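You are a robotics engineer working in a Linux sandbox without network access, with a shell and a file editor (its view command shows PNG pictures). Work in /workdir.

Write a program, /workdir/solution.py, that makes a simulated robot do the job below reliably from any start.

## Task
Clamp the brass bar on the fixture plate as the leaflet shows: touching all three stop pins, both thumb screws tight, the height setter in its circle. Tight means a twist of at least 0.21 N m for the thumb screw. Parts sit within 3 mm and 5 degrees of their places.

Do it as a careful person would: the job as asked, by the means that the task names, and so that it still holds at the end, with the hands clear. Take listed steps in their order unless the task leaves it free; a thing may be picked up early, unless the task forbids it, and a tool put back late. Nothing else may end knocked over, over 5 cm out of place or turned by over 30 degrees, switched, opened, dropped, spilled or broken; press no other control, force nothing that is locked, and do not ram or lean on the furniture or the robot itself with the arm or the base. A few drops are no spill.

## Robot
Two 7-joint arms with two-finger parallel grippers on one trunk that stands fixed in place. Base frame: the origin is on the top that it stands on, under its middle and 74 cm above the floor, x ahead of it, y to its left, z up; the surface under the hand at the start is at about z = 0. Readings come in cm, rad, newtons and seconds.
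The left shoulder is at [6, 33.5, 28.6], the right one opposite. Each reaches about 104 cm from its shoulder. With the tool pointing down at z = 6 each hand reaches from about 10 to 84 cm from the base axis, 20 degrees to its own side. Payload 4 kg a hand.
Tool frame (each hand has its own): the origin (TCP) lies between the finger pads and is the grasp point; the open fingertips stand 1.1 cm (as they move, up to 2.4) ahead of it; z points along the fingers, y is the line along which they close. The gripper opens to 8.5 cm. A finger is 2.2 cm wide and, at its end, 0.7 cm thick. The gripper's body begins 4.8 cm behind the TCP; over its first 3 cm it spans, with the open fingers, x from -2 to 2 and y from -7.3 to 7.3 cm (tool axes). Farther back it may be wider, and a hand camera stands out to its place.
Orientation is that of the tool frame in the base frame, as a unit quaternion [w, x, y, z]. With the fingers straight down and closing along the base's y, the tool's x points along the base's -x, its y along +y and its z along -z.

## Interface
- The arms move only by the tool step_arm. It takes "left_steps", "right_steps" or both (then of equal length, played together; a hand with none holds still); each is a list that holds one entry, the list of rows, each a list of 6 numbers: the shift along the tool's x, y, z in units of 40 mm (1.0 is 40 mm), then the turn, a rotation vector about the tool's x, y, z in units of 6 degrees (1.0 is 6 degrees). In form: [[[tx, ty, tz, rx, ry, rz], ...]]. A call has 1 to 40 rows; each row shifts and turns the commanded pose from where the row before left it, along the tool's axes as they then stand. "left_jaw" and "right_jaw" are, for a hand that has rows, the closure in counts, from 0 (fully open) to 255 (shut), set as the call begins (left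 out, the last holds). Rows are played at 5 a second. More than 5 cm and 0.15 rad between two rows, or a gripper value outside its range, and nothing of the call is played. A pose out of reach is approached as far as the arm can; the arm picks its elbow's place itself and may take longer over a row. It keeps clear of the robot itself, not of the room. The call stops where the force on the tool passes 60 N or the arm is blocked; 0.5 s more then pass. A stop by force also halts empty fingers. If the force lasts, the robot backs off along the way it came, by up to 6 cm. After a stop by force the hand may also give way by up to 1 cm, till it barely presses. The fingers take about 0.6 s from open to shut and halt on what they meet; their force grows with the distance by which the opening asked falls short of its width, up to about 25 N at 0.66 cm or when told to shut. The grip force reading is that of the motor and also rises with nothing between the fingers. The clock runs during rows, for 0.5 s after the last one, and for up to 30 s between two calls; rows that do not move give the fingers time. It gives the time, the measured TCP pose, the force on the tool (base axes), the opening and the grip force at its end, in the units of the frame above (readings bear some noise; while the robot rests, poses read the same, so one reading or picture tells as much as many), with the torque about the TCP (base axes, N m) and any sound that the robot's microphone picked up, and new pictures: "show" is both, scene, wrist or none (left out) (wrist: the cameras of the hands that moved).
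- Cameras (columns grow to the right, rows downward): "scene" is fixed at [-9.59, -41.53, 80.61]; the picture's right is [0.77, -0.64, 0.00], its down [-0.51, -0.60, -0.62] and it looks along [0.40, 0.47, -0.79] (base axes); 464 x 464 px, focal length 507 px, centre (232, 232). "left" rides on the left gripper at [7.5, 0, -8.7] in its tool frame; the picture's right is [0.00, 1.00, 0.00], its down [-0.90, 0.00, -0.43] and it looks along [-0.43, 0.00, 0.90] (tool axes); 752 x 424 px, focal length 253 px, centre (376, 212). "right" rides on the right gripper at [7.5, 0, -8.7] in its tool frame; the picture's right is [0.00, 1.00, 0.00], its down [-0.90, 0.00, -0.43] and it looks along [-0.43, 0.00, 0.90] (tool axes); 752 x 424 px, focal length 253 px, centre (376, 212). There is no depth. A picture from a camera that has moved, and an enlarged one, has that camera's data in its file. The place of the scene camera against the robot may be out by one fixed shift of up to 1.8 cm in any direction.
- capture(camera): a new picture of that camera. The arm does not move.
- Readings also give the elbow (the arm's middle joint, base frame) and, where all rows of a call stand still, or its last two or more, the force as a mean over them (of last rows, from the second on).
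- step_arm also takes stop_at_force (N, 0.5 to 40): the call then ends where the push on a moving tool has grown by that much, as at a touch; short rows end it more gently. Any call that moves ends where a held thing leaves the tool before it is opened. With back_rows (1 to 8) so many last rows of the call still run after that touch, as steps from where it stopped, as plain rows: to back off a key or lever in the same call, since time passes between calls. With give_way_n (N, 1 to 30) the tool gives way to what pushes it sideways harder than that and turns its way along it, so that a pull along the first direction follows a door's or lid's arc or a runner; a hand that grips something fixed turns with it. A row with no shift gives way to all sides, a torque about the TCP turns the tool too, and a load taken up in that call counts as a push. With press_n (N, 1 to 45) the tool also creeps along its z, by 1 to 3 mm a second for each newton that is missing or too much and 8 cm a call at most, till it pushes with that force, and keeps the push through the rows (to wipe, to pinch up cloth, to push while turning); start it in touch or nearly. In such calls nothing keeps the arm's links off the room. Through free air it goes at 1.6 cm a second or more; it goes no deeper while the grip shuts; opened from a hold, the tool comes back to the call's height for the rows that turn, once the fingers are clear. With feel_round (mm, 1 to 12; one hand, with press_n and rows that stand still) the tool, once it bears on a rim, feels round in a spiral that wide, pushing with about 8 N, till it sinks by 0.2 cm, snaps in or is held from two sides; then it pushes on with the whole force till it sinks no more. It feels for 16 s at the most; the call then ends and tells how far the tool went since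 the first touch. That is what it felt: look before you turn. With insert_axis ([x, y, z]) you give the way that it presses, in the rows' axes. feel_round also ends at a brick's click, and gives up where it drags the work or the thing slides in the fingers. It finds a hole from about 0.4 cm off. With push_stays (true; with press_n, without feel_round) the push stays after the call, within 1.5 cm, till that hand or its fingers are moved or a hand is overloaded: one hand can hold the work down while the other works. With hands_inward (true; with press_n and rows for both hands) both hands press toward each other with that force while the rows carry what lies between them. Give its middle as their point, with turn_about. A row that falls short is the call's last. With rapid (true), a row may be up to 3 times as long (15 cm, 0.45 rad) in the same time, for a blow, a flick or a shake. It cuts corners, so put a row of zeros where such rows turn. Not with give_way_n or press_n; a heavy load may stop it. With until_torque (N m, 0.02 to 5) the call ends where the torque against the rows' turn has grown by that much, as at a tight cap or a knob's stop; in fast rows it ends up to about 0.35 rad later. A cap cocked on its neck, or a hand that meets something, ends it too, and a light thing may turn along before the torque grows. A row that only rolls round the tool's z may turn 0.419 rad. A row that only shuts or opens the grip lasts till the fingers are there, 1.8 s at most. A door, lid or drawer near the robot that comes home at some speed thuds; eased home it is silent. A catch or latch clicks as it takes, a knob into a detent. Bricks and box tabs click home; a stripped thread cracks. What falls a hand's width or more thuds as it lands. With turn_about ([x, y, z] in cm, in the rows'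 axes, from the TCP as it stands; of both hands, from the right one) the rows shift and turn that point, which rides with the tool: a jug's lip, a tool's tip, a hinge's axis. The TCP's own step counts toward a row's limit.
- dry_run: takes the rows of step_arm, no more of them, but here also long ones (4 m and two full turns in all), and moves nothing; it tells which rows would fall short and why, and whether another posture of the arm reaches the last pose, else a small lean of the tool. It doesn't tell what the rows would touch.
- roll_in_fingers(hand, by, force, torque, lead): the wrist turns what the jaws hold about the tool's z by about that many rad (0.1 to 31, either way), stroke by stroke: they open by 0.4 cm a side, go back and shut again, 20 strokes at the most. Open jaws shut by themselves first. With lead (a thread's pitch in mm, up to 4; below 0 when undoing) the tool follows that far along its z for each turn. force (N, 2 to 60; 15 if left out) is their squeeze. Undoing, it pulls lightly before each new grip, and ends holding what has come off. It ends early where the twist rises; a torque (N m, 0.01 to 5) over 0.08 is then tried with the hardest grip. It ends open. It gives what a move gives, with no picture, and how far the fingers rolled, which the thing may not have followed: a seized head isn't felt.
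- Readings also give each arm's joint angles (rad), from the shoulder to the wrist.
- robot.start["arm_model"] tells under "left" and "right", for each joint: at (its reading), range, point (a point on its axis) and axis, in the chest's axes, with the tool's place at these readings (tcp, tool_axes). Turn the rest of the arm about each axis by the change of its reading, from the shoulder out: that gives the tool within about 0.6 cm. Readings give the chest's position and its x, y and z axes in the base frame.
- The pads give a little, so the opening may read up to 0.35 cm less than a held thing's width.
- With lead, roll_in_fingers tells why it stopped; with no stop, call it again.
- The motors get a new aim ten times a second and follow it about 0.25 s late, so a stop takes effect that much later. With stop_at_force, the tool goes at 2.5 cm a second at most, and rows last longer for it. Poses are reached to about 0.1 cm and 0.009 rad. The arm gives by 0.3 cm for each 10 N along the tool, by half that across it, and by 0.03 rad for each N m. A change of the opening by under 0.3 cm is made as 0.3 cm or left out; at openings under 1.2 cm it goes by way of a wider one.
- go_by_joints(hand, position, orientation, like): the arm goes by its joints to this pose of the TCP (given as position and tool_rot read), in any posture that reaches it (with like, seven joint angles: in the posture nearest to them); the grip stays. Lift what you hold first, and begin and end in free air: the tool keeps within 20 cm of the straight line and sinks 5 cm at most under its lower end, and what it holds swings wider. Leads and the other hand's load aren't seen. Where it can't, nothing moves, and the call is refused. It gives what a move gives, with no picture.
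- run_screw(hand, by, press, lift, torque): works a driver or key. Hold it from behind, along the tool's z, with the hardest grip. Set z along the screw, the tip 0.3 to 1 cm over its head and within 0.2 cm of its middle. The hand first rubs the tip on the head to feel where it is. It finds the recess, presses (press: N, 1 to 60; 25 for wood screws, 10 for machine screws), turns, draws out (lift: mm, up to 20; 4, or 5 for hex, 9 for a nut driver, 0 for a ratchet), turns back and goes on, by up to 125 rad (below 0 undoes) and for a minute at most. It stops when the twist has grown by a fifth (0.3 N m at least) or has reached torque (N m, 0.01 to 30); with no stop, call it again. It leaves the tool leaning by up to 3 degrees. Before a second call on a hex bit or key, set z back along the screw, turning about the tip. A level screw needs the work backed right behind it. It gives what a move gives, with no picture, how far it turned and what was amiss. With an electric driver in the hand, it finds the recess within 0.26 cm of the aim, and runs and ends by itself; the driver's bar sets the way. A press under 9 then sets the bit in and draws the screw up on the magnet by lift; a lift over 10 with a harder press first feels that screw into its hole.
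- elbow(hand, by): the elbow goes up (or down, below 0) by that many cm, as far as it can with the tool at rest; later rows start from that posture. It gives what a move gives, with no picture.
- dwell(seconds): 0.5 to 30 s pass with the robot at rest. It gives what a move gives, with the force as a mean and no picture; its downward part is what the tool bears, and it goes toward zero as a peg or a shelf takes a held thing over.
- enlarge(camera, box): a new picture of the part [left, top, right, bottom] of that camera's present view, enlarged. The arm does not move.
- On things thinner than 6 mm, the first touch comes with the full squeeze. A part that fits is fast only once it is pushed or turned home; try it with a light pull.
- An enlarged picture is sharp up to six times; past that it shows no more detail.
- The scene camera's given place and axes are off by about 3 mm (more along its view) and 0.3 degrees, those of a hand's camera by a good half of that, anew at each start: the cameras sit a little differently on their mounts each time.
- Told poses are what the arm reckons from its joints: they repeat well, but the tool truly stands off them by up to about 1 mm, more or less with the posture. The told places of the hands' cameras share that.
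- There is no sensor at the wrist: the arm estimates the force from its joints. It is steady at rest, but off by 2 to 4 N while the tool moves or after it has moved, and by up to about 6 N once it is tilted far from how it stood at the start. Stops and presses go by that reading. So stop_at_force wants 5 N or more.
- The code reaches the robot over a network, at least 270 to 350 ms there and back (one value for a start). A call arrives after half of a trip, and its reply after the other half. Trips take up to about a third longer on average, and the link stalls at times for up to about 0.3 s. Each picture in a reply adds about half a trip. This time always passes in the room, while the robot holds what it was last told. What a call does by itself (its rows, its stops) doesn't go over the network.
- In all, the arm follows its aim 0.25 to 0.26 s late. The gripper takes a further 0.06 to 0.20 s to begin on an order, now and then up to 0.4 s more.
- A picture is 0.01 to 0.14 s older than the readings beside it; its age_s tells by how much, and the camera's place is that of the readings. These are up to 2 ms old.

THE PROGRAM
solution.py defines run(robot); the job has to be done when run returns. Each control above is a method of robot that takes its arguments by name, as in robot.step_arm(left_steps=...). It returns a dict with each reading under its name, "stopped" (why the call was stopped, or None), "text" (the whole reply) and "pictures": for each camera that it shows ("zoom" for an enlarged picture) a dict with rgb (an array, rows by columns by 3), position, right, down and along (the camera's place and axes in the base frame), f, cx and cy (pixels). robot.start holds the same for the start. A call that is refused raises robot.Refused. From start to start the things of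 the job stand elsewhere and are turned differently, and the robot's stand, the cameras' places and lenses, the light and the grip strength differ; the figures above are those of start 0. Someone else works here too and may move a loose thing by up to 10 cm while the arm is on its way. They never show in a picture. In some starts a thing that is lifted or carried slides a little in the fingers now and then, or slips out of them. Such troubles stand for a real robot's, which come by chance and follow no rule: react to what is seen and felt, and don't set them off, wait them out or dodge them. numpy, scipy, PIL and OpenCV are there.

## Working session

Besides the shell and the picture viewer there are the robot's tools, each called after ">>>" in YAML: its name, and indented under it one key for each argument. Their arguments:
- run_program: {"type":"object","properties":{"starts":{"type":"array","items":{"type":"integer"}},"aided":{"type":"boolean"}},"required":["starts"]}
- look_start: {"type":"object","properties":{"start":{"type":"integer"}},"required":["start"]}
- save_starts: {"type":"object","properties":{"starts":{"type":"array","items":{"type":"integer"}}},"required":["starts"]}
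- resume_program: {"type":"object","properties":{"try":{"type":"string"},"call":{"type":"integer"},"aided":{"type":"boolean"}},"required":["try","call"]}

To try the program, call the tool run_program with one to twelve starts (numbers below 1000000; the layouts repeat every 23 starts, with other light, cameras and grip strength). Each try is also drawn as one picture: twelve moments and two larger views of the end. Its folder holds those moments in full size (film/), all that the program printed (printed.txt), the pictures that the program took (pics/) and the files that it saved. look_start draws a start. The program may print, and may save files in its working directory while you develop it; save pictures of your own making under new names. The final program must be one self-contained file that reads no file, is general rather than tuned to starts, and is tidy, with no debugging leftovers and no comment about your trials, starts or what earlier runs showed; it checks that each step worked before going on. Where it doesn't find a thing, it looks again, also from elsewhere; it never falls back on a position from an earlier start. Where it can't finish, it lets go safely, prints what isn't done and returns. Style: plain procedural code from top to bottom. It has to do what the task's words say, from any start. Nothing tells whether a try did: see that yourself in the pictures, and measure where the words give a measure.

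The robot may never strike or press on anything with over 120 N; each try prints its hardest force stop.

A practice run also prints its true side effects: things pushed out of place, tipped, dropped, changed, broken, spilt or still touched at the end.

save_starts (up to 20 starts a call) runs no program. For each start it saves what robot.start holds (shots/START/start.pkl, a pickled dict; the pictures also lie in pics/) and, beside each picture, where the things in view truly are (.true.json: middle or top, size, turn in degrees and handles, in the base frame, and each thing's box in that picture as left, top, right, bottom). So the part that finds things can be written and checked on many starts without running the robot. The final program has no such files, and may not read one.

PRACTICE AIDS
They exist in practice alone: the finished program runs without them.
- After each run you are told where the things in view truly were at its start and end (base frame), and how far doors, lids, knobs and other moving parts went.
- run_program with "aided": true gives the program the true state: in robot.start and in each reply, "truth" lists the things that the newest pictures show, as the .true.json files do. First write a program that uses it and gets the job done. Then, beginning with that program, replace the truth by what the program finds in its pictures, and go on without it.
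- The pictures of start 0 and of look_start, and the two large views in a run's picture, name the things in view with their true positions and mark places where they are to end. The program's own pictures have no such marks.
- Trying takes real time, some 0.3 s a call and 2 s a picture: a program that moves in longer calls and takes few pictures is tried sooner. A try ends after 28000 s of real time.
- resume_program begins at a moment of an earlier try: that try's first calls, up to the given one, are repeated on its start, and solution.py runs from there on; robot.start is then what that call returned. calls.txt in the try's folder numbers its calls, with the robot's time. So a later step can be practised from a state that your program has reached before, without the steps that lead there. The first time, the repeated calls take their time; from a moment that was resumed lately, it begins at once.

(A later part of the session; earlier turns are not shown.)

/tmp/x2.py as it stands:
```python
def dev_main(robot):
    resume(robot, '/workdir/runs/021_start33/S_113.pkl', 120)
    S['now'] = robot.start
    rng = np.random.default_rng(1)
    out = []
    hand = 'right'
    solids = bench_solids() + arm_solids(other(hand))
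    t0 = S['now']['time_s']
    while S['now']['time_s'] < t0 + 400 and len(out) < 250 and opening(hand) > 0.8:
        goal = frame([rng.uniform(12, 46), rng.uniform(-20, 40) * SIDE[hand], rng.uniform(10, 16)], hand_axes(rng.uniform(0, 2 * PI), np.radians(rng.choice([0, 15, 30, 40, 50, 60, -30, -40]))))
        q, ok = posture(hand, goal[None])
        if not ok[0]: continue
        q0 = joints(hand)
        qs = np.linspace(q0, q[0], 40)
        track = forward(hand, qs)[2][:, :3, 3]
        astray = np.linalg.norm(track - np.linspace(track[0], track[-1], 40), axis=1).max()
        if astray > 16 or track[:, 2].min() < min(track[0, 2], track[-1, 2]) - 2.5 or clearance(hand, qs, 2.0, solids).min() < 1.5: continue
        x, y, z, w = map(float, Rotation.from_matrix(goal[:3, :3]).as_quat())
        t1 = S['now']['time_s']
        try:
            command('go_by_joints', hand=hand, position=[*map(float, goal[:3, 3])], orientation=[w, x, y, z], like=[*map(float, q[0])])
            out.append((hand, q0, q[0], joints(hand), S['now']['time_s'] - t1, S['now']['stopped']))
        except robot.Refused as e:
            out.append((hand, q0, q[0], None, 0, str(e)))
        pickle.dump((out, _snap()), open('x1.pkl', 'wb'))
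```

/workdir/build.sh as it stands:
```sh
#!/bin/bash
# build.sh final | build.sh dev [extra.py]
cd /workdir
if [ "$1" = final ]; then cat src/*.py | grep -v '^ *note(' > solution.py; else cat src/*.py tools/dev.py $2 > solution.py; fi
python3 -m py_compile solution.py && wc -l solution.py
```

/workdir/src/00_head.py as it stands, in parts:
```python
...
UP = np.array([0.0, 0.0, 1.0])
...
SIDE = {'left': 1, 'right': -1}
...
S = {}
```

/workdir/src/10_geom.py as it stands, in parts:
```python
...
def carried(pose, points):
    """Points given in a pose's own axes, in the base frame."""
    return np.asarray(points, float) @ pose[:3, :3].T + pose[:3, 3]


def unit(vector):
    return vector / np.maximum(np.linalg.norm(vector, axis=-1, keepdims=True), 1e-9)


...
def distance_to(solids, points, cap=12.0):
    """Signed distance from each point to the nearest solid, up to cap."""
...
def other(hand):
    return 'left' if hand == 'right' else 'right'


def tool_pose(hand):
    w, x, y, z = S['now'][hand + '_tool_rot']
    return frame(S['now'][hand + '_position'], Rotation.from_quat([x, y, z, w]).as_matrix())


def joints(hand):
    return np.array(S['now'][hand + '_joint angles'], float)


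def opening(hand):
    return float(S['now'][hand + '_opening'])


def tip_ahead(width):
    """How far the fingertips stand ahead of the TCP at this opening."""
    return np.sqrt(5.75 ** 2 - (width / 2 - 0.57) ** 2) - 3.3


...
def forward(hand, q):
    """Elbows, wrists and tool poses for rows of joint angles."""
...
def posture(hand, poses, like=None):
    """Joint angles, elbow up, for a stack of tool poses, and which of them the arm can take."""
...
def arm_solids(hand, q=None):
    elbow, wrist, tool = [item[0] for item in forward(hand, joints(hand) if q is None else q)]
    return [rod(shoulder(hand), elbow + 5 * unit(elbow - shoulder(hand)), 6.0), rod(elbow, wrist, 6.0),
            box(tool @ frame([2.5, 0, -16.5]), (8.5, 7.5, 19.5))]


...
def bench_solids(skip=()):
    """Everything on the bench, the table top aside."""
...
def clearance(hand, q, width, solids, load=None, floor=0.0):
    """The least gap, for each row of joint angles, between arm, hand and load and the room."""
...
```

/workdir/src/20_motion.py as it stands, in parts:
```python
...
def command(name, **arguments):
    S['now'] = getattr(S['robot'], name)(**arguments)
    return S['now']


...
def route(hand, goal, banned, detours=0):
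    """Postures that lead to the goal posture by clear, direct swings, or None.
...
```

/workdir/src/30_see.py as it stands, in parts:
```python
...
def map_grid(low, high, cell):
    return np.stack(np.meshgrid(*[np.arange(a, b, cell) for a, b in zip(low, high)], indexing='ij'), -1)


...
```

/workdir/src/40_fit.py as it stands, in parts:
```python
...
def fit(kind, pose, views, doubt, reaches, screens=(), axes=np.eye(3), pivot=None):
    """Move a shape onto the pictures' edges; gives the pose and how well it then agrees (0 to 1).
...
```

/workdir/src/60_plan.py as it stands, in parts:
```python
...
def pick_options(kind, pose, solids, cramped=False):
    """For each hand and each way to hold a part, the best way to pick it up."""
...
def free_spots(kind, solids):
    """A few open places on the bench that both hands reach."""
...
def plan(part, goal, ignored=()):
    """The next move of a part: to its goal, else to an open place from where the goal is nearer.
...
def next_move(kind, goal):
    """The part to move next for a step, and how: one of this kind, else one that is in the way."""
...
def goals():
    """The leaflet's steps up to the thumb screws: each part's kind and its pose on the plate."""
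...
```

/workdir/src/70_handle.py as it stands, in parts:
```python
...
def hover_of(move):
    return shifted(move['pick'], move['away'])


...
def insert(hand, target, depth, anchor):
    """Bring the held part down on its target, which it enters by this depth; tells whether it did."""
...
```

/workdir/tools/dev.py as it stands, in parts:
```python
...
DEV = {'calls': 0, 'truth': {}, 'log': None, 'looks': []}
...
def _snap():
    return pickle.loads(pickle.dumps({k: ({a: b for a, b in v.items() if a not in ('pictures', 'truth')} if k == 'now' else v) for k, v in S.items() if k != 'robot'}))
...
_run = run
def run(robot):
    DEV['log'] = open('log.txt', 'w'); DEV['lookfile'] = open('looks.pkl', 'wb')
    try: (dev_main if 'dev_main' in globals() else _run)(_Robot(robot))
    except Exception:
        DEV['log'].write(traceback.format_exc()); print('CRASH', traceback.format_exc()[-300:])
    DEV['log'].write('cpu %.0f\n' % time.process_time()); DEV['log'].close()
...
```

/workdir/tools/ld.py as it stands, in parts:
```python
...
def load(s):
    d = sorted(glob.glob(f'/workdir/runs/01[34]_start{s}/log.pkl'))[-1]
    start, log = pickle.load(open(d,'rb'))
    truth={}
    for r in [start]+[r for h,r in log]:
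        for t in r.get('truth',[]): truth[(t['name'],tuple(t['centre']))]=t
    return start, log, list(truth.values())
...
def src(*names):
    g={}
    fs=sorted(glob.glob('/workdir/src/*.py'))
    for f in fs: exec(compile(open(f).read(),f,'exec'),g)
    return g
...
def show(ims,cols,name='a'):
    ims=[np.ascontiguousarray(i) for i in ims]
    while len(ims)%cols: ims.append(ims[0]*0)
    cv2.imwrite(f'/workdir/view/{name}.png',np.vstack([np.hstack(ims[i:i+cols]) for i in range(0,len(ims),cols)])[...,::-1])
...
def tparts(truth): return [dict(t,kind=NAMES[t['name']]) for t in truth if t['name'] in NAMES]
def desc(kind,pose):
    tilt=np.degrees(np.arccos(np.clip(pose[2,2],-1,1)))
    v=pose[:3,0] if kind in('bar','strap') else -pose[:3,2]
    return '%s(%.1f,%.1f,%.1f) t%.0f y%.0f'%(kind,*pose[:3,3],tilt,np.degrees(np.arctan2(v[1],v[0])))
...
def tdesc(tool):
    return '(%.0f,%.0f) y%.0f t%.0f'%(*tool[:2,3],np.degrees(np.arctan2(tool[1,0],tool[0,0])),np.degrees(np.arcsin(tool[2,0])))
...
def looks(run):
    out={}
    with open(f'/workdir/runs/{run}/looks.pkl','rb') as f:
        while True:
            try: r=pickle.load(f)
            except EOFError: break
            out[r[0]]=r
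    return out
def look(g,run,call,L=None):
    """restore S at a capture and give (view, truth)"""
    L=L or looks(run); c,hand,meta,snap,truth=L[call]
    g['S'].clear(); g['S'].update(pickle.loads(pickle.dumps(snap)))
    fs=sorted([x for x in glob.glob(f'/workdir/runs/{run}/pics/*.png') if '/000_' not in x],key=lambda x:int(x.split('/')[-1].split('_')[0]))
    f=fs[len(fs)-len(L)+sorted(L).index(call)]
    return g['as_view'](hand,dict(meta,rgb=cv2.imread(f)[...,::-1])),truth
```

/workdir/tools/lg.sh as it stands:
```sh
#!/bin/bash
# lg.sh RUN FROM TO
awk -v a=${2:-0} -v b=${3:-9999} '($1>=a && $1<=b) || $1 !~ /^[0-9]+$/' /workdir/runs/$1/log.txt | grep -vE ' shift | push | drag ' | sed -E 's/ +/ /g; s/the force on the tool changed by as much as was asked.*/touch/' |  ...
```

```bash
cd /workdir && cat > /tmp/a1.py <<'EOF'
import sys,pickle; sys.path.insert(0,'/workdir/tools')
from ld import *
g=src(); globals().update(g)
np.set_printoptions(precision=0,suppress=True,linewidth=200)
out,snap=pickle.load(open(f'runs/023_start33/x1.pkl','rb')); S.update(snap)
ang=lambda a,b:np.degrees(np.arccos(np.clip((a*b).sum(-1),-1,1)))
rows=[]
for hand,q0,q1,qe,dt,st in out:
    Ts=forward(hand,np.linspace(q0,q1,30))[2]
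    up=Ts[:,2,:3]; z=Ts[:,:3,2]
    f=np.linspace(0,1,30)[:,None]
    arc=unit(up[0]*(1-f)+up[-1]*f); zarc=unit(z[0]*(1-f)+z[-1]*f)
    tr=Ts[:,:3,3]
    rows.append([qe is None, ang(up,arc).max(), ang(up[:,None],arc[None]).min(1).max(), ang(z,zarc).max(), (ang(up,up[0])-ang(up[0],up[-1])).max(), (ang(up,up[-1])-ang(up[0],up[-1])).max(), np.minimum(ang(up,up[0]),ang(up,up[-1])).max(), ang(up,up[0]).max(), np.linalg.norm(tr-np.linspace(tr[0],tr[-1],30),axis=1).max(), min(tr[0,2],tr[-1,2])-tr[:,2].min(),np.degrees(abs(q1-q0)[4]),np.degrees(abs(q1-q0)[6])])
rows=np.array(rows,float)
print(rows[rows[:,0]==1]); ok=rows[rows[:,0]==0]; print(np.sort(ok,0)[-6:])
EOF
python3 /tmp/a1.py
```

```text
[[  1.  29.  29.   9.   0.   0.  43.  70.   9.   0.  36.  97.]
 [  1.  51.  51.  20.  51.  51.  51.  51.   7.   1.  69. 288.]
 [  1.  43.  30.  22.   5.  30.  30.  30.   7.   1.  74. 265.]
 [  1.  16.  16.  21.   0.   0.  31.  55.   9.   2.  82. 100.]
 [  1.  48.  48.   3.   0.   0.  63. 100.   3.   1.  69. 160.]
 [  1.  57.  39.  11.  38.   4.  39.  73.   3.   1.  52. 268.]
 [  1.  51.  38.  17.  13.  37.  38.  38.   4.   0.  53. 302.]
 [  1.  52.  52.   6.   0.   1.  65. 100.   3.   0.  18. 177.]
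 [  1.  35.  35.  19.   0.   0.  51.  80.   9.   1.  70. 143.]
 [  1.  36.  31.  20.  11.   0.  37.  61.   5.   2.  58. 206.]]
[[  0.  35.  34.  14.   3.   7.  41.  60.   6.   2.  68. 194.]
 [  0.  37.  34.  15.   5.  11.  41.  60.   6.   2.  70. 198.]
 [  0.  37.  35.  18.   6.  13.  44.  61.   6.   2.  73. 254.]
 [  0.  42.  37.  19.  19.  13.  50.  80.   7.   2.  80. 258.]
 [  0.  45.  38.  19.  29.  14.  51.  80.   8.   2.  88. 263.]
 [  0.  47.  45.  24.  35.  33.  59.  90.   8.   2.  90. 300.]]
```

```bash
cd /workdir && cat > /tmp/a1.py <<'EOF'
import sys,pickle; sys.path.insert(0,'/workdir/tools')
from ld import *
g=src(); globals().update(g)
np.set_printoptions(precision=0,suppress=True,linewidth=200)
out,snap=pickle.load(open(f'runs/023_start33/x1.pkl','rb')); S.update(snap)
ang=lambda a,b:np.degrees(np.arccos(np.clip((a*b).sum(-1),-1,1)))
rows=[]
for hand,q0,q1,qe,dt,st in out:
    Ts=forward(hand,np.linspace(q0,q1,30))[2]
    R=Ts[:,:3,:3]; rv=Rotation.from_matrix(R[0].T@R[-1]).as_rotvec()
    f=np.linspace(0,1,30)[:,None]
    L=R[0]@Rotation.from_rotvec(f*rv).as_matrix()
    rows.append([qe is None, ang(R[:,2],L[:,2]).max(), ang(R[:,:,2],L[:,:,2]).max(), np.degrees(Rotation.from_matrix(R.transpose(0,2,1)@L).magnitude()).max(),
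      np.degrees(np.abs(np.arcsin(R[:,2,1]))).max(), ang(R[:,None,2],L[None,:,2]).min(1).max(),ang(R[:,None,:,2],L[None,:,:,2]).min(1).max(), np.abs(ang(R[:,:,2],-UP)-ang(L[:,:,2],-UP)).max(),
      np.abs(ang(R[:,:,2],-UP)-np.linspace(*ang(R[[0,-1],:,2],-UP),30)).max(),min(ang(R[[0,-1],:,2],-UP))-ang(R[:,:,2],-UP).min(), Ts[:,2,3].min(), dt])
rows=np.array(rows,float)
print(rows[rows[:,0]==1]); ok=rows[rows[:,0]==0]; print(np.sort(ok,0)[-6:])
EOF
python3 /tmp/a1.py
```

```text
[[  1.  19.  19.  19.  29.  18.  18.  18.   7.   2.   9.   0.]
 [  1.  51.   9. 177.  24.  51.   9.   9.   9.   9.   9.   0.]
 [  1.  41.  41.  41.  26.  30.  33.  12.  11.   4.  10.   0.]
 [  1.  18.  18.  18.  15.  18.  18.  11.   9.   4.  11.   0.]
 [  1.  20.  21.  21.  48.  20.  21.  19.   2.   0.  11.   0.]
 [  1.  63.  12. 176.  34.  39.  11.  11.   9.   0.  12.   0.]
 [  1.  56.   6. 176.  30.  38.   6.   6.   5.   0.  10.   0.]
 [  1.  85.  22. 176.  52.  65.  22.  19.   2.   0.  12.   0.]
 [  1.  28.  28.  28.  35.  28.  28.  26.   4.   0.  11.   0.]
 [  1.  28.  30.  30.  31.  22.  30.   1.   3.   0.   9.   0.]]
[[  0.  42.  23. 175.  31.  34.  22.  12.   9.   6.  13.  11.]
 [  0.  43.  23. 175.  34.  36.  22.  14.  14.   9.  13.  11.]
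 [  0.  45.  24. 175.  35.  38.  24.  16.  15.  12.  13.  14.]
 [  0.  51.  27. 176.  35.  39.  24.  22.  16.  12.  14.  14.]
 [  0.  55.  30. 176.  36.  41.  27.  23.  16.  14.  14.  14.]
 [  0.  61.  47. 177.  45.  41.  34.  25.  20.  16.  15.  16.]]
```

```bash
cd /workdir && python3 - <<'EOF'
s=open('/tmp/x2.py').read()
i=s.index("        x, y, z, w = map(float")
s=s[:i]+'''        if np.degrees(np.arccos(np.clip(forward(hand, q0)[2][0, 2, :3] @ goal[2, :3], -1, 1))) < 50 and rng.random() < 0.9: continue
        def hop(q1, depth):
            g = forward(hand, q1)[2][0]
            x, y, z, w = map(float, Rotation.from_matrix(g[:3, :3]).as_quat())
            t1, qa = S['now']['time_s'], joints(hand)
            try:
                command('go_by_joints', hand=hand, position=[*map(float, g[:3, 3])], orientation=[w, x, y, z], like=[*map(float, q1)])
                out.append((depth, qa, q1, joints(hand), S['now']['time_s'] - t1, S['now']['stopped']))
                return True
            except robot.Refused as e:
                out.append((depth, qa, q1, None, 0, str(e)))
            return depth < 4 and hop((qa + q1) / 2, depth + 1) and hop(q1, depth + 1)
        hop(q[0], 0)
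        pickle.dump((out, _snap()), open('x1.pkl', 'wb'))
'''
s=s.replace('t0 + 400','t0 + 500').replace('default_rng(1)','default_rng(2)')
open('/tmp/x2.py','w').write(s)
EOF
./build.sh dev /tmp/x2.py
```

```text
1702 solution.py
```

>>> resume_program:
  try: "021_start33"
  call: 120

```text
start 33: the simulator could not run this start; take another
```

```bash
cd /workdir; ls runs | tail -3; ls runs/024* 2>/dev/null; tail -5 runs/024*/log.txt; tail -3 runs/024*/calls.txt
```

```text
022_start33
023_start33
024_start33
log.txt
looks.pkl
printed.txt
solution.py
x1.pkl
 137  429.0 REFUSED go_by_joints it found no way there; nothing moved
 145  479.7 REFUSED go_by_joints it found no way there; nothing movedtail: cannot open 'runs/024*/calls.txt' for reading: No such file or directory
```

```bash
cd /workdir && ps aux --sort=-%cpu | head -4 | cut -c1-150; ls -la --time-style=full-iso runs/024_start33
python3 - <<'EOF'
s=open('/workdir/tools/dev.py').read()
s=s.replace("def run(robot):\n    DEV['log']","def run(robot):\n    import threading\n    dog = threading.Timer(3600, lambda: os._exit(3)); dog.daemon = True; dog.start()\n    DEV['log']")
open('/workdir/tools/dev.py','w').write(s)
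EOF
cat > /tmp/a1.py <<'EOF'
import sys,pickle; sys.path.insert(0,'/workdir/tools')
from ld import *
g=src(); globals().update(g)
np.set_printoptions(precision=2,suppress=True,linewidth=200)
out,snap=pickle.load(open(f'runs/024_start33/x1.pkl','rb')); S.update(snap)
print(' '.join('%d%s'%(o[0],'R' if o[3] is None else '') for o in out))
print(out[-1]); print(clearance('right',joints('right')[None],2.0,bench_solids()+arm_solids('left')))
for d,q0,q1,qe,dt,st in out:
    if qe is not None and np.abs(qe-q1).max()>.12: print(q1,qe)
EOF
python3 /tmp/a1.py
```

```text
USER       PID %CPU %MEM    VSZ   RSS TTY      STAT START   TIME COMMAND
root         1  0.2  0.3  65448 13416 ?        S<Ll Dec25   2:00 /process_api --firecracker-init --addr 0.0.0.0:2024 --max-ws-buffer-size 32768 --bloc
root      5750  0.0  0.0      0     0 ?        I    05:16   0:00 [kdamond.0]
total 116
drwxr-xr-x  3 agent agent  4096 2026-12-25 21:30:18.862133005 +0000 .
drwxr-xr-x 69 agent agent  4096 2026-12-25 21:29:59.561993444 +0000 ..
drwxr-xr-x  2 agent agent  4096 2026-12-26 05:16:40.115174461 +0000 .link
-rw-r--r--  1 agent agent   140 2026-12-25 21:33:42.767641800 +0000 log.txt
-rw-r--r--  1 agent agent     0 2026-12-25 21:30:03.620076633 +0000 looks.pkl
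-rw-r--r--  1 agent agent     0 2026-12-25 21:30:00.103748208 +0000 printed.txt
-rw-r--r--  1 agent agent 82950 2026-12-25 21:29:59.566015134 +0000 solution.py
-rw-r--r--  1 agent agent 14966 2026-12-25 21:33:52.628984723 +0000 x1.pkl
0 0 0 0 0 0 0 0 0 0 0 0 0 0 0 0 0R 1 1 0 0 0 0 0 0R 1 1
(1, array([-0.04,  0.74, -0.04,  1.87, -0.37,  1.31,  1.35]), array([-0.29,  0.76,  0.  ,  1.9 , -0.79,  1.36,  2.75]), array([-0.33,  0.76, -0.05,  1.9 , -0.78,  1.34,  2.74]), 5.0, None)
[1.25]
```

```bash
cd /workdir && cat > /tmp/a2.py <<'EOF'
import sys,pickle; sys.path.insert(0,'/workdir/tools')
from ld import *
g=src(); globals().update(g)
np.set_printoptions(precision=2,suppress=True,linewidth=200)
for s in range(25,37):
    L=looks(f'021_start{s}'); n=0; errs=[]
    for c,(call,hand,meta,snap,truth) in L.items():
        if snap['held'] is None or not truth: continue
        S.clear(); S.update(snap); k=S['held']['kind']; tool=tool_pose(hand); held=tool@S['grip']
        T=[t for t in tparts(truth) if t['kind']==k]
        if not T: continue
        t=min(T,key=lambda t:np.linalg.norm(np.array(t['centre'])-held[:3,3]))
        d=np.array(t['centre'])-held[:3,3]; n+=1
        if np.linalg.norm(d)>.3 or t['tilt']>4: print(s,c,k,'d',d,'tool',d@tool[:3,:3],'tilt',t['tilt'],'open %.2f'%opening(hand))
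    print(s,'n',n)
EOF
python3 /tmp/a2.py; grep -h -B2 -A3 'left the tool' runs/021_start*/log.txt | sed -E 's/ +/ /g' | cut -c1-170; cat runs/021_start{26,29,33}/printed.txt
```

```text
25 319 screw d [ 0.07 -0.47  0.03] tool [ 0.26  0.06 -0.4 ] tilt 6 open 3.00
25 n 28
26 155 pin d [-0.05 -0.01  0.47] tool [-0.05  0.01 -0.47] tilt 1 open 1.20
26 157 pin d [0.05 0.04 0.42] tool [ 0.06 -0.03 -0.42] tilt 1 open 1.20
26 n 32
27 141 pin d [0.13 0.3  0.11] tool [-0.3  -0.13 -0.11] tilt 1 open 1.19
27 238 bar d [-0.02  0.23  0.32] tool [ 0.23 -0.02 -0.32] tilt 1 open 5.00
27 268 bar d [-0.08  0.2   0.26] tool [ 0.2  -0.08 -0.26] tilt 1 open 5.00
27 358 screw d [ 0.03 -0.24  0.27] tool [-0.35  0.03 -0.06] tilt 3 open 3.01
27 n 28
28 173 pin d [-0.04 -0.05  0.06] tool [-0.05 -0.04 -0.06] tilt 178 open 1.21
28 175 pin d [-0.01 -0.06  0.12] tool [-0.06 -0.01 -0.12] tilt 177 open 1.21
28 226 bar d [0.02 0.27 0.29] tool [ 0.26  0.01 -0.29] tilt 1 open 4.99
28 362 screw d [ 0.02 -0.82  0.3 ] tool [ 0.31  0.21 -0.79] tilt 19 open 3.12
28 425 screw d [-0.24  0.39  0.11] tool [ 0.3  -0.24 -0.27] tilt 10 open 3.08
28 428 screw d [-0.23  0.28  0.01] tool [ 0.25 -0.23 -0.14] tilt 8 open 3.08
28 472 screw d [-0.09  0.44  0.01] tool [ 0.33 -0.09 -0.29] tilt 15 open 3.04
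28 475 screw d [-0.05  0.17  0.03] tool [ 0.09 -0.05 -0.14] tilt 11 open 3.04
28 n 36
29 n 2
30 158 pin d [-0.01 -0.03  0.04] tool [ 0.03  0.01 -0.04] tilt 180 open 1.15
30 160 pin d [ 0.02 -0.05  0.07] tool [ 0.05 -0.02 -0.07] tilt 178 open 1.15
30 n 18
31 n 2
32 n 26
33 193 pin d [-0.01  0.01  0.03] tool [-0.01 -0.02 -0.03] tilt 179 open 1.15
33 195 pin d [0.05 0.06 0.08] tool [ 0.06 -0.04 -0.08] tilt 179 open 1.15
33 287 pin d [0.02 0.04 0.14] tool [ 0.04  0.02 -0.14] tilt 179 open 1.21
33 289 pin d [-0.05  0.05  0.17] tool [ 0.06 -0.05 -0.17] tilt 178 open 1.21
33 n 18
34 n 16
35 335 screw d [ 0.07 -0.39  0.21] tool [ 0.07  0.04 -0.44] tilt 8 open 3.03
35 341 screw d [ 0.17 -0.75  0.24] tool [ 0.25  0.05 -0.76] tilt 13 open 2.99
35 n 28
36 n 14
 361 812.4 move screw left (15.97,2.87,2.87 t140 y180) (31.17,17.83,8.37 t130 y75) True False
 364 819.9 take screw True 3.09 [-0.01 -0.05 -0.10]
 365 819.9 stopped step_arm stopped in row 7 (left hand): the held thing left the tool; the commanded pose is now the measured one
 365 821.9 forget screw (12.59,2.89,1.55 t90 y180)
 365 821.9 look round [15.96 2.87 0.00]
 369 830.5 tries screw []
--
 52 158.7 move button right (28.49,36.22,2.90 t165 y135) (14.35,9.09,2.90 t165 y-165) False False
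 55 166.6 take button True 1.60 [-0.02 0.02 0.00]
 57 168.8 stopped go_by_joints stopped (right hand): the held thing left the tool; the commanded pose is now the measured one
 57 171.1 forget button (28.24,36.48,1.10 t180 y-180)
 57 171.1 look round [25.44 31.08 0.00]
 61 179.0 tries button [[(15.94,29.32,1.10 t0 y0) 0.55] [(25.34,33.09,1.10 t180 y180) 0.38]]
--
 64 189.4 move button right (16.39,29.48,3.95 t165 y30) (14.09,9.35,3.95 t165 y75) False False
 67 197.2 take button True 1.55 [0.06 -0.04 -0.06]
 68 197.2 stopped step_arm stopped in row 5 (right hand): the held thing left the tool; the commanded pose is now the measured one
 68 198.8 forget button (16.08,29.30,1.10 t0 y0)
 68 198.8 look round [16.47 29.46 0.00]
 72 207.7 tries button [[(12.92,32.88,0.80 t90 y164) 0.21] [(25.59,33.35,0.80 t90 y83) 0.17]]
--
 243 527.8 move pin right (15.74,8.13,2.92 t150 y-0) (16.16,5.99,2.55 t120 y120) False False
 246 535.1 take pin True 1.21 [-0.10 -0.08 0.05]
 247 535.1 stopped step_arm stopped in row 5 (right hand): the held thing left the tool; the commanded pose is now the measured one
 247 536.8 forget pin (14.99,8.13,0.60 t90 y180)
 247 536.8 look round [15.64 8.13 0.00]
 251 545.5 tries pin [[(16.87,8.65,0.60 t90 y-4) 0.57] [(16.80,8.64,0.60 t90 y177) 0.51] [(32.91,6.06,3.70 t0 y-0) 0.07]]
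--
 269 592.9 move pin right (14.98,8.16,5.05 t180 y120) (29.50,14.48,5.48 t180 y90) True False
 272 600.4 take pin True 1.15 [0.00 -0.06 0.05]
 274 602.6 stopped go_by_joints stopped (right hand): the held thing left the tool; the commanded pose is now the measured one
 274 604.7 forget pin (14.98,8.16,1.80 t0 y-0)
 274 604.7 look round [27.21 13.87 0.00]
 278 612.4 tries pin [[(25.27,13.34,3.70 t0 y-0) 0.57] [(33.35,6.85,3.70 t0 y-0) 0.08] [(34.54,11.64,2.50 t90 y-31) 0.06] [(34.61,5.86,2.50 t90 y174) 0.08]]
--
 421 929.1 move screw right (15.66,4.21,2.49 t120 y-132) (30.80,2.16,8.91 t150 y105) True False
 424 937.2 take screw True 3.04 [0.00 -0.01 0.05]
 425 937.2 stopped step_arm stopped in row 6 (right hand): the held thing left the tool; the commanded pose is now the measured one
 425 939.1 forget screw (12.99,1.26,1.55 t90 y-132)
 425 939.1 look round [15.59 4.19 0.00]
 429 949.0 tries screw [[(14.87,0.30,1.13 t76 y-141) 0.23]]
Not done: a thumb screw is not tight; a thumb screw is not tight; a thumb screw is not tight; a thumb screw is not tight.
Not done: a button is not fitted, nor are the parts after it.
Not done: a screw is not fitted, nor are the parts after it.
```

```bash
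cd /workdir && W=190 tools/lg.sh 021_start26 146 165 | grep -v '^cpu'; W=190 tools/lg.sh 021_start27 228 242| grep -v '^cpu'; W=190 tools/lg.sh 021_start28 216 230| grep -v '^cpu'; W=190 tools/lg.sh 021_start29 33 125| grep -v '^cpu' | head -50
```

```text
 147 347.9 seated pin [0.01 0.02 -0.40] 0.00 0.46 TRUE [34.1, 12.0, 2.3] t0 y57
 150 350.6 inspect pin (33.99,11.98,1.89 t0 y180) kept (34.13,11.99,1.89 t0 y180) 0.51 best (34.33,12.00,2.30 t0 y-0) 0.50 TRUE [34.1, 12.0, 2.3] t0 y57
 150 350.6 move pin right (34.13,11.99,5.14 t180 y-0) (33.98,11.96,5.54 t180 y-0) True False
 153 358.0 take pin True 1.20 [-0.04 0.01 0.02]
 155 360.2 aim pin [-0.14 0.01 0.04] [0.72 -0.87 0.02] 0.62 TRUE [34.1, 12.0, 8.9] t1 y55
 157 363.2 aim pin [-0.03 0.00 0.03] [0.20 1.60 0.01] 0.55 TRUE [34.3, 12.0, 4.9] t1 y55
 160 366.1 stopped step_arm stopped in row 5 (right hand): touch
 160 367.9 lower 0.83 [-1.70 0.80 2.50] 1.17
 163 371.1 seated pin [0.01 -0.00 -0.31] 0.00 0.48 TRUE [34.1, 12.0, 2.3] t0 y47
 163 371.1 step pin
 230 504.7 inspect bar (31.04,-0.90,3.56 t0 y-90) kept (31.14,-1.06,3.56 t0 y-90) 0.37 best (31.03,-1.24,2.60 t0 y-90) 0.00 TRUE [31.1, -0.9, 3.6] t0 y90
 230 504.7 move bar left (31.14,-1.06,4.48 t180 y90) (30.94,-0.96,4.48 t180 y90) True False
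 233 512.2 take bar True 5.00 [-0.03 0.03 0.05]
 236 515.5 aim bar [-0.05 0.03 0.21] [0.03 1.03 0.32] 0.48 TRUE [30.9, -0.9, 10.0] t0 y90
 238 519.3 aim bar [-0.05 0.02 0.07] [0.21 -0.79 -0.32] 0.63 TRUE [30.8, -1.1, 4.6] t1 y90
 240 522.9 lower -0.07 [0.10 0.00 -4.40] 5.00
 218 497.8 inspect bar (42.35,-35.78,0.60 t0 y16) kept (42.23,-35.88,0.60 t0 y16) 0.31 best (42.23,-35.88,0.60 t0 y16) 0.32 TRUE [42.4, -35.8, 0.6] t0 y-164
 218 497.8 move bar right (42.23,-35.88,2.37 t180 y16) (31.08,8.82,5.32 t180 y90) True False
 221 505.4 take bar True 4.99 [-0.01 -0.04 0.08]
 224 511.6 aim bar [0.00 -0.05 0.21] [0.05 0.95 0.08] 0.39 TRUE [31.0, 9.0, 10.0] t0 y-90
 226 515.1 aim bar [-0.06 -0.01 0.08] [-0.10 -1.02 0.01] 0.55 TRUE [30.8, 8.8, 4.5] t1 y-90
 228 518.7 lower -0.22 [0.80 -0.60 -3.80] 4.99
 35 128.3 inspect button (15.94,5.33,1.10 t0 y0) kept (15.85,5.39,1.10 t0 y0) 0.61 best (15.85,5.39,1.10 t0 y0) 0.61 TRUE [16.0, 5.3, 1.1] t0 y169
 35 128.3 move button right (15.85,5.39,3.75 t180 y165) (32.31,2.22,4.51 t180 y135) True False
 38 135.7 take button True 1.60 [-0.02 -0.00 0.06]
 41 139.9 aim button [-0.04 0.05 0.07] [-0.02 -1.93 -0.00] 0.48 TRUE [32.4, 2.1, 8.3] t1 y139
 43 143.2 aim button [-0.01 -0.01 0.04] [0.04 1.17 0.00] 0.41 TRUE [32.4, 2.3, 3.8] t2 y139
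 46 146.3 stopped step_arm stopped in row 8 (right hand): touch
 46 149.1 lower -0.05 [-0.10 -0.40 2.40] 1.60
 49 152.5 seated button [-0.00 0.01 0.01] 0.00 0.38 TRUE [32.3, 2.2, 1.9] t0 y139
 49 152.5 step button
 52 158.7 inspect button (28.27,36.35,1.10 t180 y-180) kept (28.24,36.48,1.10 t180 y-180) 0.39 best (28.24,36.48,1.10 t180 y180) 0.43 TRUE [28.3, 36.4, 1.1] t180 y-40
 52 158.7 move button right (28.49,36.22,2.90 t165 y135) (14.35,9.09,2.90 t165 y-165) False False
 55 166.6 take button True 1.60 [-0.02 0.02 0.00]
 57 168.8 stopped go_by_joints stopped (right hand): the held thing left the tool; the commanded pose is now the measured one
 57 171.1 forget button (28.24,36.48,1.10 t180 y-180)
 57 171.1 look round [25.44 31.08 0.00]
 61 179.0 tries button [[(15.94,29.32,1.10 t0 y0) 0.55] [(25.34,33.09,1.10 t180 y180) 0.38]]
 61 179.0 tries screw []
 64 189.4 inspect button (15.91,29.27,1.10 t0 y0) kept (16.08,29.30,1.10 t0 y0) 0.58 best (16.07,29.30,1.10 t0 y0) 0.58 TRUE [15.9, 29.3, 1.1] t0 y-114
 64 189.4 move button right (16.39,29.48,3.95 t165 y30) (14.09,9.35,3.95 t165 y75) False False
 67 197.2 take button True 1.55 [0.06 -0.04 -0.06]
 68 197.2 stopped step_arm stopped in row 5 (right hand): the held thing left the tool; the commanded pose is now the measured one
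 68 198.8 forget button (16.08,29.30,1.10 t0 y0)
 68 198.8 look round [16.47 29.46 0.00]
 72 207.7 tries button [[(12.92,32.88,0.80 t90 y164) 0.21] [(25.59,33.35,0.80 t90 y83) 0.17]]
 72 207.7 tries screw []
 75 217.7 inspect button (25.34,33.09,1.10 t180 y180) kept (25.37,32.85,1.10 t180 y180) 0.34 best (25.36,32.85,1.10 t180 y180) 0.34 TRUE [25.4, 33.1, 1.1] t180 y-42
 75 217.7 move button right (25.37,32.85,2.70 t180 y-75) (14.00,9.00,2.70 t180 y-15) False False
 78 225.5 take button True 1.55 [-0.03 0.01 -0.10]
 82 237.6 lower -0.07 [1.30 0.30 1.50] 1.55
 87 246.2 inspect button (12.92,32.88,0.80 t90 y164) kept (13.10,32.82,0.80 t90 y166) 0.25 best (13.44,32.74,1.10 t180 y180) 0.41
 87 246.2 move button right (14.19,32.74,2.92 t150 y-0) (51.00,33.25,2.92 t150 y-90) False False
 90 254.5 take button True 1.60 [-0.00 -0.03 0.02]
 93 262.0 forget button (13.44,32.74,1.10 t180 y180)
 93 262.0 look round [50.99 33.18 0.00]
 99 279.0 tries button [[(51.36,42.84,0.75 t76 y37) 0.08]]
 99 279.0 tries screw []
```

```bash
cd /workdir && cat > /tmp/a2.py <<'EOF'
import sys,pickle; sys.path.insert(0,'/workdir/tools')
from ld import *
g=src(); globals().update(g)
np.set_printoptions(precision=2,suppress=True,linewidth=200)
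for s in (26,33,32):
    L=looks(f'021_start{s}'); last=None; row=[]
    for c,(call,hand,meta,snap,truth) in L.items():
        if snap['held'] is None or not truth: last=None; continue
        S.clear(); S.update(snap); k=S['held']['kind']; tool=tool_pose(hand); held=tool@S['grip']
        T=[t for t in tparts(truth) if t['kind']==k]
        if not T: continue
        t=min(T,key=lambda t:np.linalg.norm(np.array(t['centre'])-held[:3,3]))
        d=np.array(t['centre'])-held[:3,3]
        if last is None: row.append('%d %s %s t%d'%(c,k,d@tool[:3,:3],t['tilt']))
        last=c
    print(s,' | '.join(row))
EOF
python3 /tmp/a2.py; W=170 tools/lg.sh 021_start29 99 200| grep -v '^cpu' | head -30; cat tools/pics.py
```

```text
26 42 button [ 0.08 -0.01  0.03] t1 | 75 button [-0.07  0.06  0.24] t1 | 106 button [-0.15  0.13 -0.02] t0 | 123 pin [-0.19  0.04 -0.01] t0 | 139 pin [ 0.04 -0.03  0.11] t1 | 155 pin [-0.05  0.01 -0.47] t1 | 173 pin [-0.12 -0.09  0.02] t3 | 190 pin [ 0.03 -0.06 -0.08] t1 | 209 post [-0.2   0.03 -0.  ] t0 | 228 post [-0.02  0.04 -0.02] t1 | 247 bar [-0.1  -0.   -0.02] t0 | 277 strap [-0.19 -0.   -0.07] t0 | 307 strap [-0.13 -0.01 -0.05] t0 | 336 screw [-0.13 -0.14 -0.1 ] t2 | 410 screw [-0.02 -0.    0.04] t0 | 484 setter [ 0.04 -0.07  0.03] t0
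33 41 button [0.04 0.08 0.03] t0 | 58 button [ 0.07 -0.05 -0.  ] t0 | 88 button [ 0.06  0.   -0.02] t1 | 105 pin [-0.03 -0.03 -0.01] t1 | 193 pin [-0.01 -0.02 -0.03] t179 | 287 pin [ 0.04  0.02 -0.14] t179 | 370 strap [-0.1   0.03 -0.06] t1 | 388 strap [-0.09 -0.01  0.05] t0 | 438 screw [-0.12  0.08 -0.08] t2
32 70 button [-0.04  0.   -0.01] t0 | 87 button [ 0.04  0.07 -0.02] t1 | 116 button [-0.02  0.02 -0.04] t1 | 133 pin [-0.04  0.07 -0.04] t2 | 150 pin [0.   0.04 0.04] t2 | 179 pin [-0.02 -0.    0.03] t2 | 196 post [-0.01  0.   -0.02] t1 | 231 post [-0.05 -0.01  0.07] t1 | 253 post [ 0.    0.06 -0.06] t1 | 271 bar [ 0.01  0.05 -0.08] t1 | 301 strap [ 0.07 -0.09  0.13] t2 | 335 strap [-0.05  0.05  0.05] t0 | 367 screw [-0.08  0.   -0.08] t0
 99 279.0 tries button [[(51.36,42.84,0.75 t76 y37) 0.08]]
 99 279.0 tries screw []
import sys; sys.path.insert(0,'/workdir/tools')
from ld import *
g=src(); g['note']=lambda *a:None; globals().update(g)
run=sys.argv[1]
L=looks(run); print(sorted(L))
ims=[]
for c in (map(int,sys.argv[2:]) if len(sys.argv)>2 else sorted(L)):
    v,t=look(g,run,c,L); ims.append(cv2.resize(v['rgb'][::-1,::-1],(564,318),interpolation=cv2.INTER_AREA))
    cv2.putText(ims[-1],str(c),(5,20),0,.7,(255,0,0),2)
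show(ims,3)
```

```bash
cd /workdir && cat > /tmp/a3.py <<'EOF'
import sys,pickle,collections; sys.path.insert(0,'/workdir/tools')
from ld import *
g=src(); g['note']=lambda *a:None; globals().update(g)
np.set_printoptions(precision=2,suppress=True,linewidth=200)
R=collections.defaultdict(list)
for s in (25,26,27,28,30,32,33,34,35,36):
    run=f'021_start{s}'; L=looks(run); last=None
    for c,(call,hand,meta,snap,truth) in L.items():
        if snap['held'] is None or not truth: last=None; continue
        if last: continue
        last=c
        view,_=look(g,run,c,L); k=S['held']['kind']; tool=tool_pose(hand); held=tool@S['grip']
        T=[t for t in tparts(truth) if t['kind']==k]
        if not T: continue
        t=min(T,key=lambda t:np.linalg.norm(np.array(t['centre'])-held[:3,3]))
        d=np.array(t['centre'])-held[:3,3]
        if np.linalg.norm(d)>.35: continue
        pivot = carried(tool, (tip_ahead(opening(hand)) - 0.5) * UP); row=[-d@tool[:3,:3]]
        for dz in (0.001,0.04,0.3):
            seen,a=fit(k,held,[view],(0.3,0.1,dz,0.01,0.06,0.01),(0.4,0.3,0.2,0.12,0.08),axes=tool[:3,:3],pivot=pivot)
            row.append((seen[:3,3]-t['centre'])@tool[:3,:3])
        R[k].append(row)
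for k,v in R.items():
    v=np.array(v); print(k,len(v),' | '.join('%s±%s'%(v[:,i,[0,2]].mean(0),v[:,i,[0,2]].std(0)) for i in range(4)))
EOF
timeout 500 python3 /tmp/a3.py
```

```text
button 30 [ 0.01 -0.02]±[0.07 0.06] | [ 0.   -0.02]±[0.09 0.06] | [-0.03  0.03]±[0.08 0.06] | [-0.19  0.28]±[0.11 0.18]
pin 31 [0.03 0.03]±[0.09 0.05] | [0.02 0.02]±[0.1  0.05] | [0.   0.07]±[0.1  0.05] | [-0.32  0.59]±[0.1 0.2]
post 16 [ 0.03 -0.01]±[0.11 0.04] | [ 0.02 -0.01]±[0.13 0.04] | [0.   0.02]±[0.13 0.05] | [-0.16  0.28]±[0.09 0.19]
bar 8 [-0.07  0.05]±[0.09 0.03] | [-0.05  0.04]±[0.07 0.02] | [-0.1   0.15]±[0.08 0.12] | [-0.14  0.2 ]±[0.11 0.19]
strap 16 [ 0.02 -0.01]±[0.08 0.06] | [ 0.04 -0.01]±[0.08 0.06] | [ 0.04 -0.02]±[0.08 0.06] | [ 0.04 -0.01]±[0.08 0.13]
screw 12 [0.06 0.02]±[0.08 0.09] | [0.11 0.01]±[0.11 0.06] | [0.09 0.04]±[0.12 0.07] | [-0.15  0.42]±[0.17 0.19]
setter 1 [-0.04 -0.03]±[0. 0.] | [-0.04 -0.03]±[0. 0.] | [-0.06  0.  ]±[0. 0.] | [-0.21  0.25]±[0. 0.]
```

```bash
cd /workdir && cat > /tmp/a4.py <<'EOF'
import sys,pickle,collections,time; sys.path.insert(0,'/workdir/tools')
from ld import *
g=src(); g['note']=lambda *a:None; globals().update(g)
np.set_printoptions(precision=2,suppress=True,linewidth=200)
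for s,kind in ((31,'button'),(32,'screw'),(29,'button')):
    run=f'021_start{s}'; L=looks(run); c=max(L); view,_=look(g,run,c,L)
    print(s,c,[(h,tdesc(tool_pose(h)),joints(h),opening(h)) for h in SIDE], S['held'] is not None)
    goal=[gl for k,gl in goals() if k==kind][-1]
    p,m=next_move(kind,goal)
    if m is None: print('no move'); continue
    h=m['hand']; q=posture(h,hover_of(m)[None])[0][0]
    sol=bench_solids()+arm_solids(other(h))
    print(desc(p['kind'],p['pose']),h,tdesc(m['pick']),q,'cramped',m['cramped'],'clear start',clearance(h,joints(h)[None],opening(h),sol),'goal',clearance(h,q[None],opening(h),sol))
    t=time.time(); print(route(h,q,[]),route(h,q,[],30),time.time()-t)
EOF
timeout 500 python3 /tmp/a4.py; W=170 tools/lg.sh 021_start31 45 200| tail -12;  W=170 tools/lg.sh 021_start32 370 500| tail -12
```

```text
31 78 [('left', '(30,50) y0 t-0', array([-0.43, -0.05,  0.18,  1.73,  0.01,  1.46,  0.61]), 0.0), ('right', '(8,-9) y17 t-40', array([ 0.95,  0.64, -0.  ,  2.12, -0.48,  1.02, -0.27]), 2.69)] False
button(6.6,-9.1,0.8) t76 y-163 right (8,-9) y17 t-40 [ 0.96  0.64  0.    2.12 -0.48  1.02 -0.27] cramped False clear start [1.45] goal [1.33]
[array([ 0.96,  0.64,  0.  ,  2.12, -0.48,  1.02, -0.27])] [array([ 0.96,  0.64,  0.  ,  2.12, -0.48,  1.02, -0.27])] 0.032366275787353516
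32 380 [('left', '(7,-14) y10 t-15', array([ 1.37,  0.63, -0.02,  1.77, -0.36,  0.77, -1.3 ]), 4.16), ('right', '(33,-52) y0 t-0', array([-0.41,  0.03,  0.22,  1.59, -0.  ,  1.52,  0.63]), 4.12)] False
screw(8.7,-13.3,1.5) t90 y10 left (7,-14) y10 t-15 [ 1.38  0.63  0.    1.77 -0.38  0.78 -1.29] cramped False clear start [3.] goal [3.]
[array([ 1.38,  0.63,  0.  ,  1.77, -0.38,  0.78, -1.29])] [array([ 1.38,  0.63,  0.  ,  1.77, -0.38,  0.78, -1.29])] 0.03865814208984375
29 99 [('left', '(51,33) y-0 t0', array([ 0.  ,  0.44,  0.01,  1.66, -0.01,  1.05,  0.01]), 0.0), ('right', '(33,-52) y0 t-0', array([-0.56,  0.04,  0.06,  1.58, -0.  ,  1.52,  0.62]), 1.01)] False
button(14.0,9.0,1.1) t180 y-180 left (12,9) y-15 t60 [2.43 0.89 0.   2.48 1.1  0.93 2.91] cramped False clear start [3.] goal [1.66]
None None 0.6470212936401367
 56 168.4 lower 0.16 [-0.70 -0.40 0.10] 1.57
 61 175.4 inspect button (15.00,1.00,1.10 t0 y-135) kept (14.89,1.00,1.10 t0 y-135) 0.58 best (14.88,1.00,1.10 t0 y-0) 0.57 TRUE [15.0, 1.0, 1.1] t0 y-30
 61 175.4 move button right (14.89,1.00,3.75 t180 y45) (32.32,-7.96,4.59 t180 y-15) True False
 64 183.1 take button True 1.57 [0.13 -0.03 0.08]
 67 187.9 aim button [0.05 -0.08 0.08] [-0.00 -1.08 0.00] 0.43 TRUE [32.4, -8.0, 8.2] t0 y-92
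 69 191.1 aim button [-0.00 -0.00 0.06] [0.01 2.96 -0.00] 0.45 TRUE [32.3, -7.8, 3.8] t1 y-93
 72 194.0 stopped step_arm stopped in row 6 (right hand): touch
 72 196.1 lower 0.39 [-1.00 1.70 -1.00] 1.57
 75 199.4 seated button [0.01 0.00 0.05] 0.00 0.37 TRUE [32.3, -7.8, 1.9] t0 y-95
 75 199.4 step button
 78 204.5 inspect button (6.61,-9.08,0.75 t76 y-163) kept (6.73,-9.15,0.75 t76 y-163) 0.29 best (6.95,-9.09,1.10 t180 y180) 0.45 TRUE [7.2, -9.1, 1.1] t180 y97
cpu 65
 371 832.3 stopped step_arm stopped in row 4 (right hand): touch
 371 834.1 lower 3.31 [-0.20 0.20 0.50] 3.00
 372 834.1 stopped step_arm stopped in row 3 (right hand): it sank and bears again, or is held from two sides; the commanded pose is now t
 372 842.9 feel stopped in row 3 (right hand): it sank and bears again, or is held from two sides; the commanded pose is now the measured one
 375 846.5 seated screw [-0.00 -0.00 -0.22] 0.00 0.31 TRUE [21.0, -18.6, 5.0] t0 y120
 375 846.5 step screw
 380 862.0 inspect screw (8.67,-13.33,1.55 t90 y10) kept (8.71,-13.43,1.55 t90 y5) 0.15 best (8.70,-13.43,1.55 t90 y5) 0.15 TRUE [8.6, -13.6, 1.6] t90 y5
cpu 73
```

```bash
cd /workdir && cat > /tmp/a4.py <<'EOF'
import sys,pickle,collections,time; sys.path.insert(0,'/workdir/tools')
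from ld import *
g=src(); g['note']=lambda *a:None; globals().update(g)
np.set_printoptions(precision=2,suppress=True,linewidth=200)
ims=[]
for s in (27,33,30,36,35):
    run=f'021_start{s}'; L=looks(run); c=max(L); view,_=look(g,run,c,L)
    loose=[p for p in S['parts'] if p['home'] is None]
    print(s,c,[desc(p['kind'],p['pose']) for p in loose],'bench',S['bench'], 'plate',S['plate'][:2,3])
    for p in loose:
        if p['kind'] not in('screw',): continue
        sol=bench_solids([p]); t=time.time()
        a=pick_options('screw',p['pose'],sol); b=pick_options('screw',p['pose'],sol,True)
        goal=[gl for k,gl in goals() if k=='screw'][-1]
        m=plan(p,goal)
        print('  ',desc('screw',p['pose']),[(o['hand'][0],tdesc(o['pick'])) for o in a][:4],len(b),m and (m['final'],m['cramped'],m['target'][:2,3]),free_spots('screw',sol),'%.1fs'%(time.time()-t))
    grid=map_grid((-10,-65),(75,65),0.33); im=np.zeros(grid.shape[:2]+(3,),np.uint8)+255
    for z,col in((20,(200,200,255)),(0.7,(0,0,0))):
        im[distance_to(bench_solids(),np.dstack([grid,0*grid[...,0]+z]),1.0)<0]=col
    ims.append(np.ascontiguousarray(im[::-1,::-1])); cv2.putText(ims[-1],str(s),(5,250),0,.6,(255,0,0),2)
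show(ims,3)
EOF
timeout 500 python3 /tmp/a4.py
```

```text
27 428 ['setter(41.3,-24.6,1.0) t0 y101'] bench (array([ -5.  , -62.75]), array([73.5 , 53.04])) plate [30.94 -0.96]
33 510 ['setter(29.9,-16.7,1.0) t0 y-86'] bench (array([ -4.75, -52.75]), array([73.25, 62.86])) plate [31.02  8.86]
30 503 ['setter(14.3,-36.3,1.0) t0 y-162'] bench (array([ -5.25, -73.  ]), array([73.5 , 43.04])) plate [ 31.   -10.96]
36 243 ['bar(47.8,-39.5,0.6) t0 y21', 'strap(22.9,-48.0,0.6) t0 y-164', 'strap(11.8,-10.2,0.6) t0 y68', 'setter(38.2,-28.2,1.0) t0 y122', 'screw(22.5,-25.1,1.5) t90 y127', 'screw(5.6,-21.0,1.5) t90 y138'] bench (array([-10.25, -67.5 ]), array([68.5 , 47.98])) plate [26.01 -6.02]
   screw(22.5,-25.1,1.5) t90 y127 [('l', '(24,-27) y-53 t0'), ('l', '(24,-27) y-53 t15'), ('l', '(24,-27) y-53 t-15'), ('l', '(24,-27) y127 t0')] 12 (False, False, array([38.3, -3.3])) [array([40., -5.]), array([ 40., -13.]), array([40.,  3.]), array([12.,  3.])] 0.2s
   screw(5.6,-21.0,1.5) t90 y138 [('r', '(7,-22) y138 t-40')] 12 (False, False, array([40. , -2.6])) [array([40., -5.]), array([ 40., -13.]), array([40.,  3.]), array([12.,  3.])] 0.1s
35 423 ['setter(41.0,-9.8,1.0) t0 y73'] bench (array([ -5., -53.]), array([73.75, 62.97])) plate [31.05  8.97]
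```

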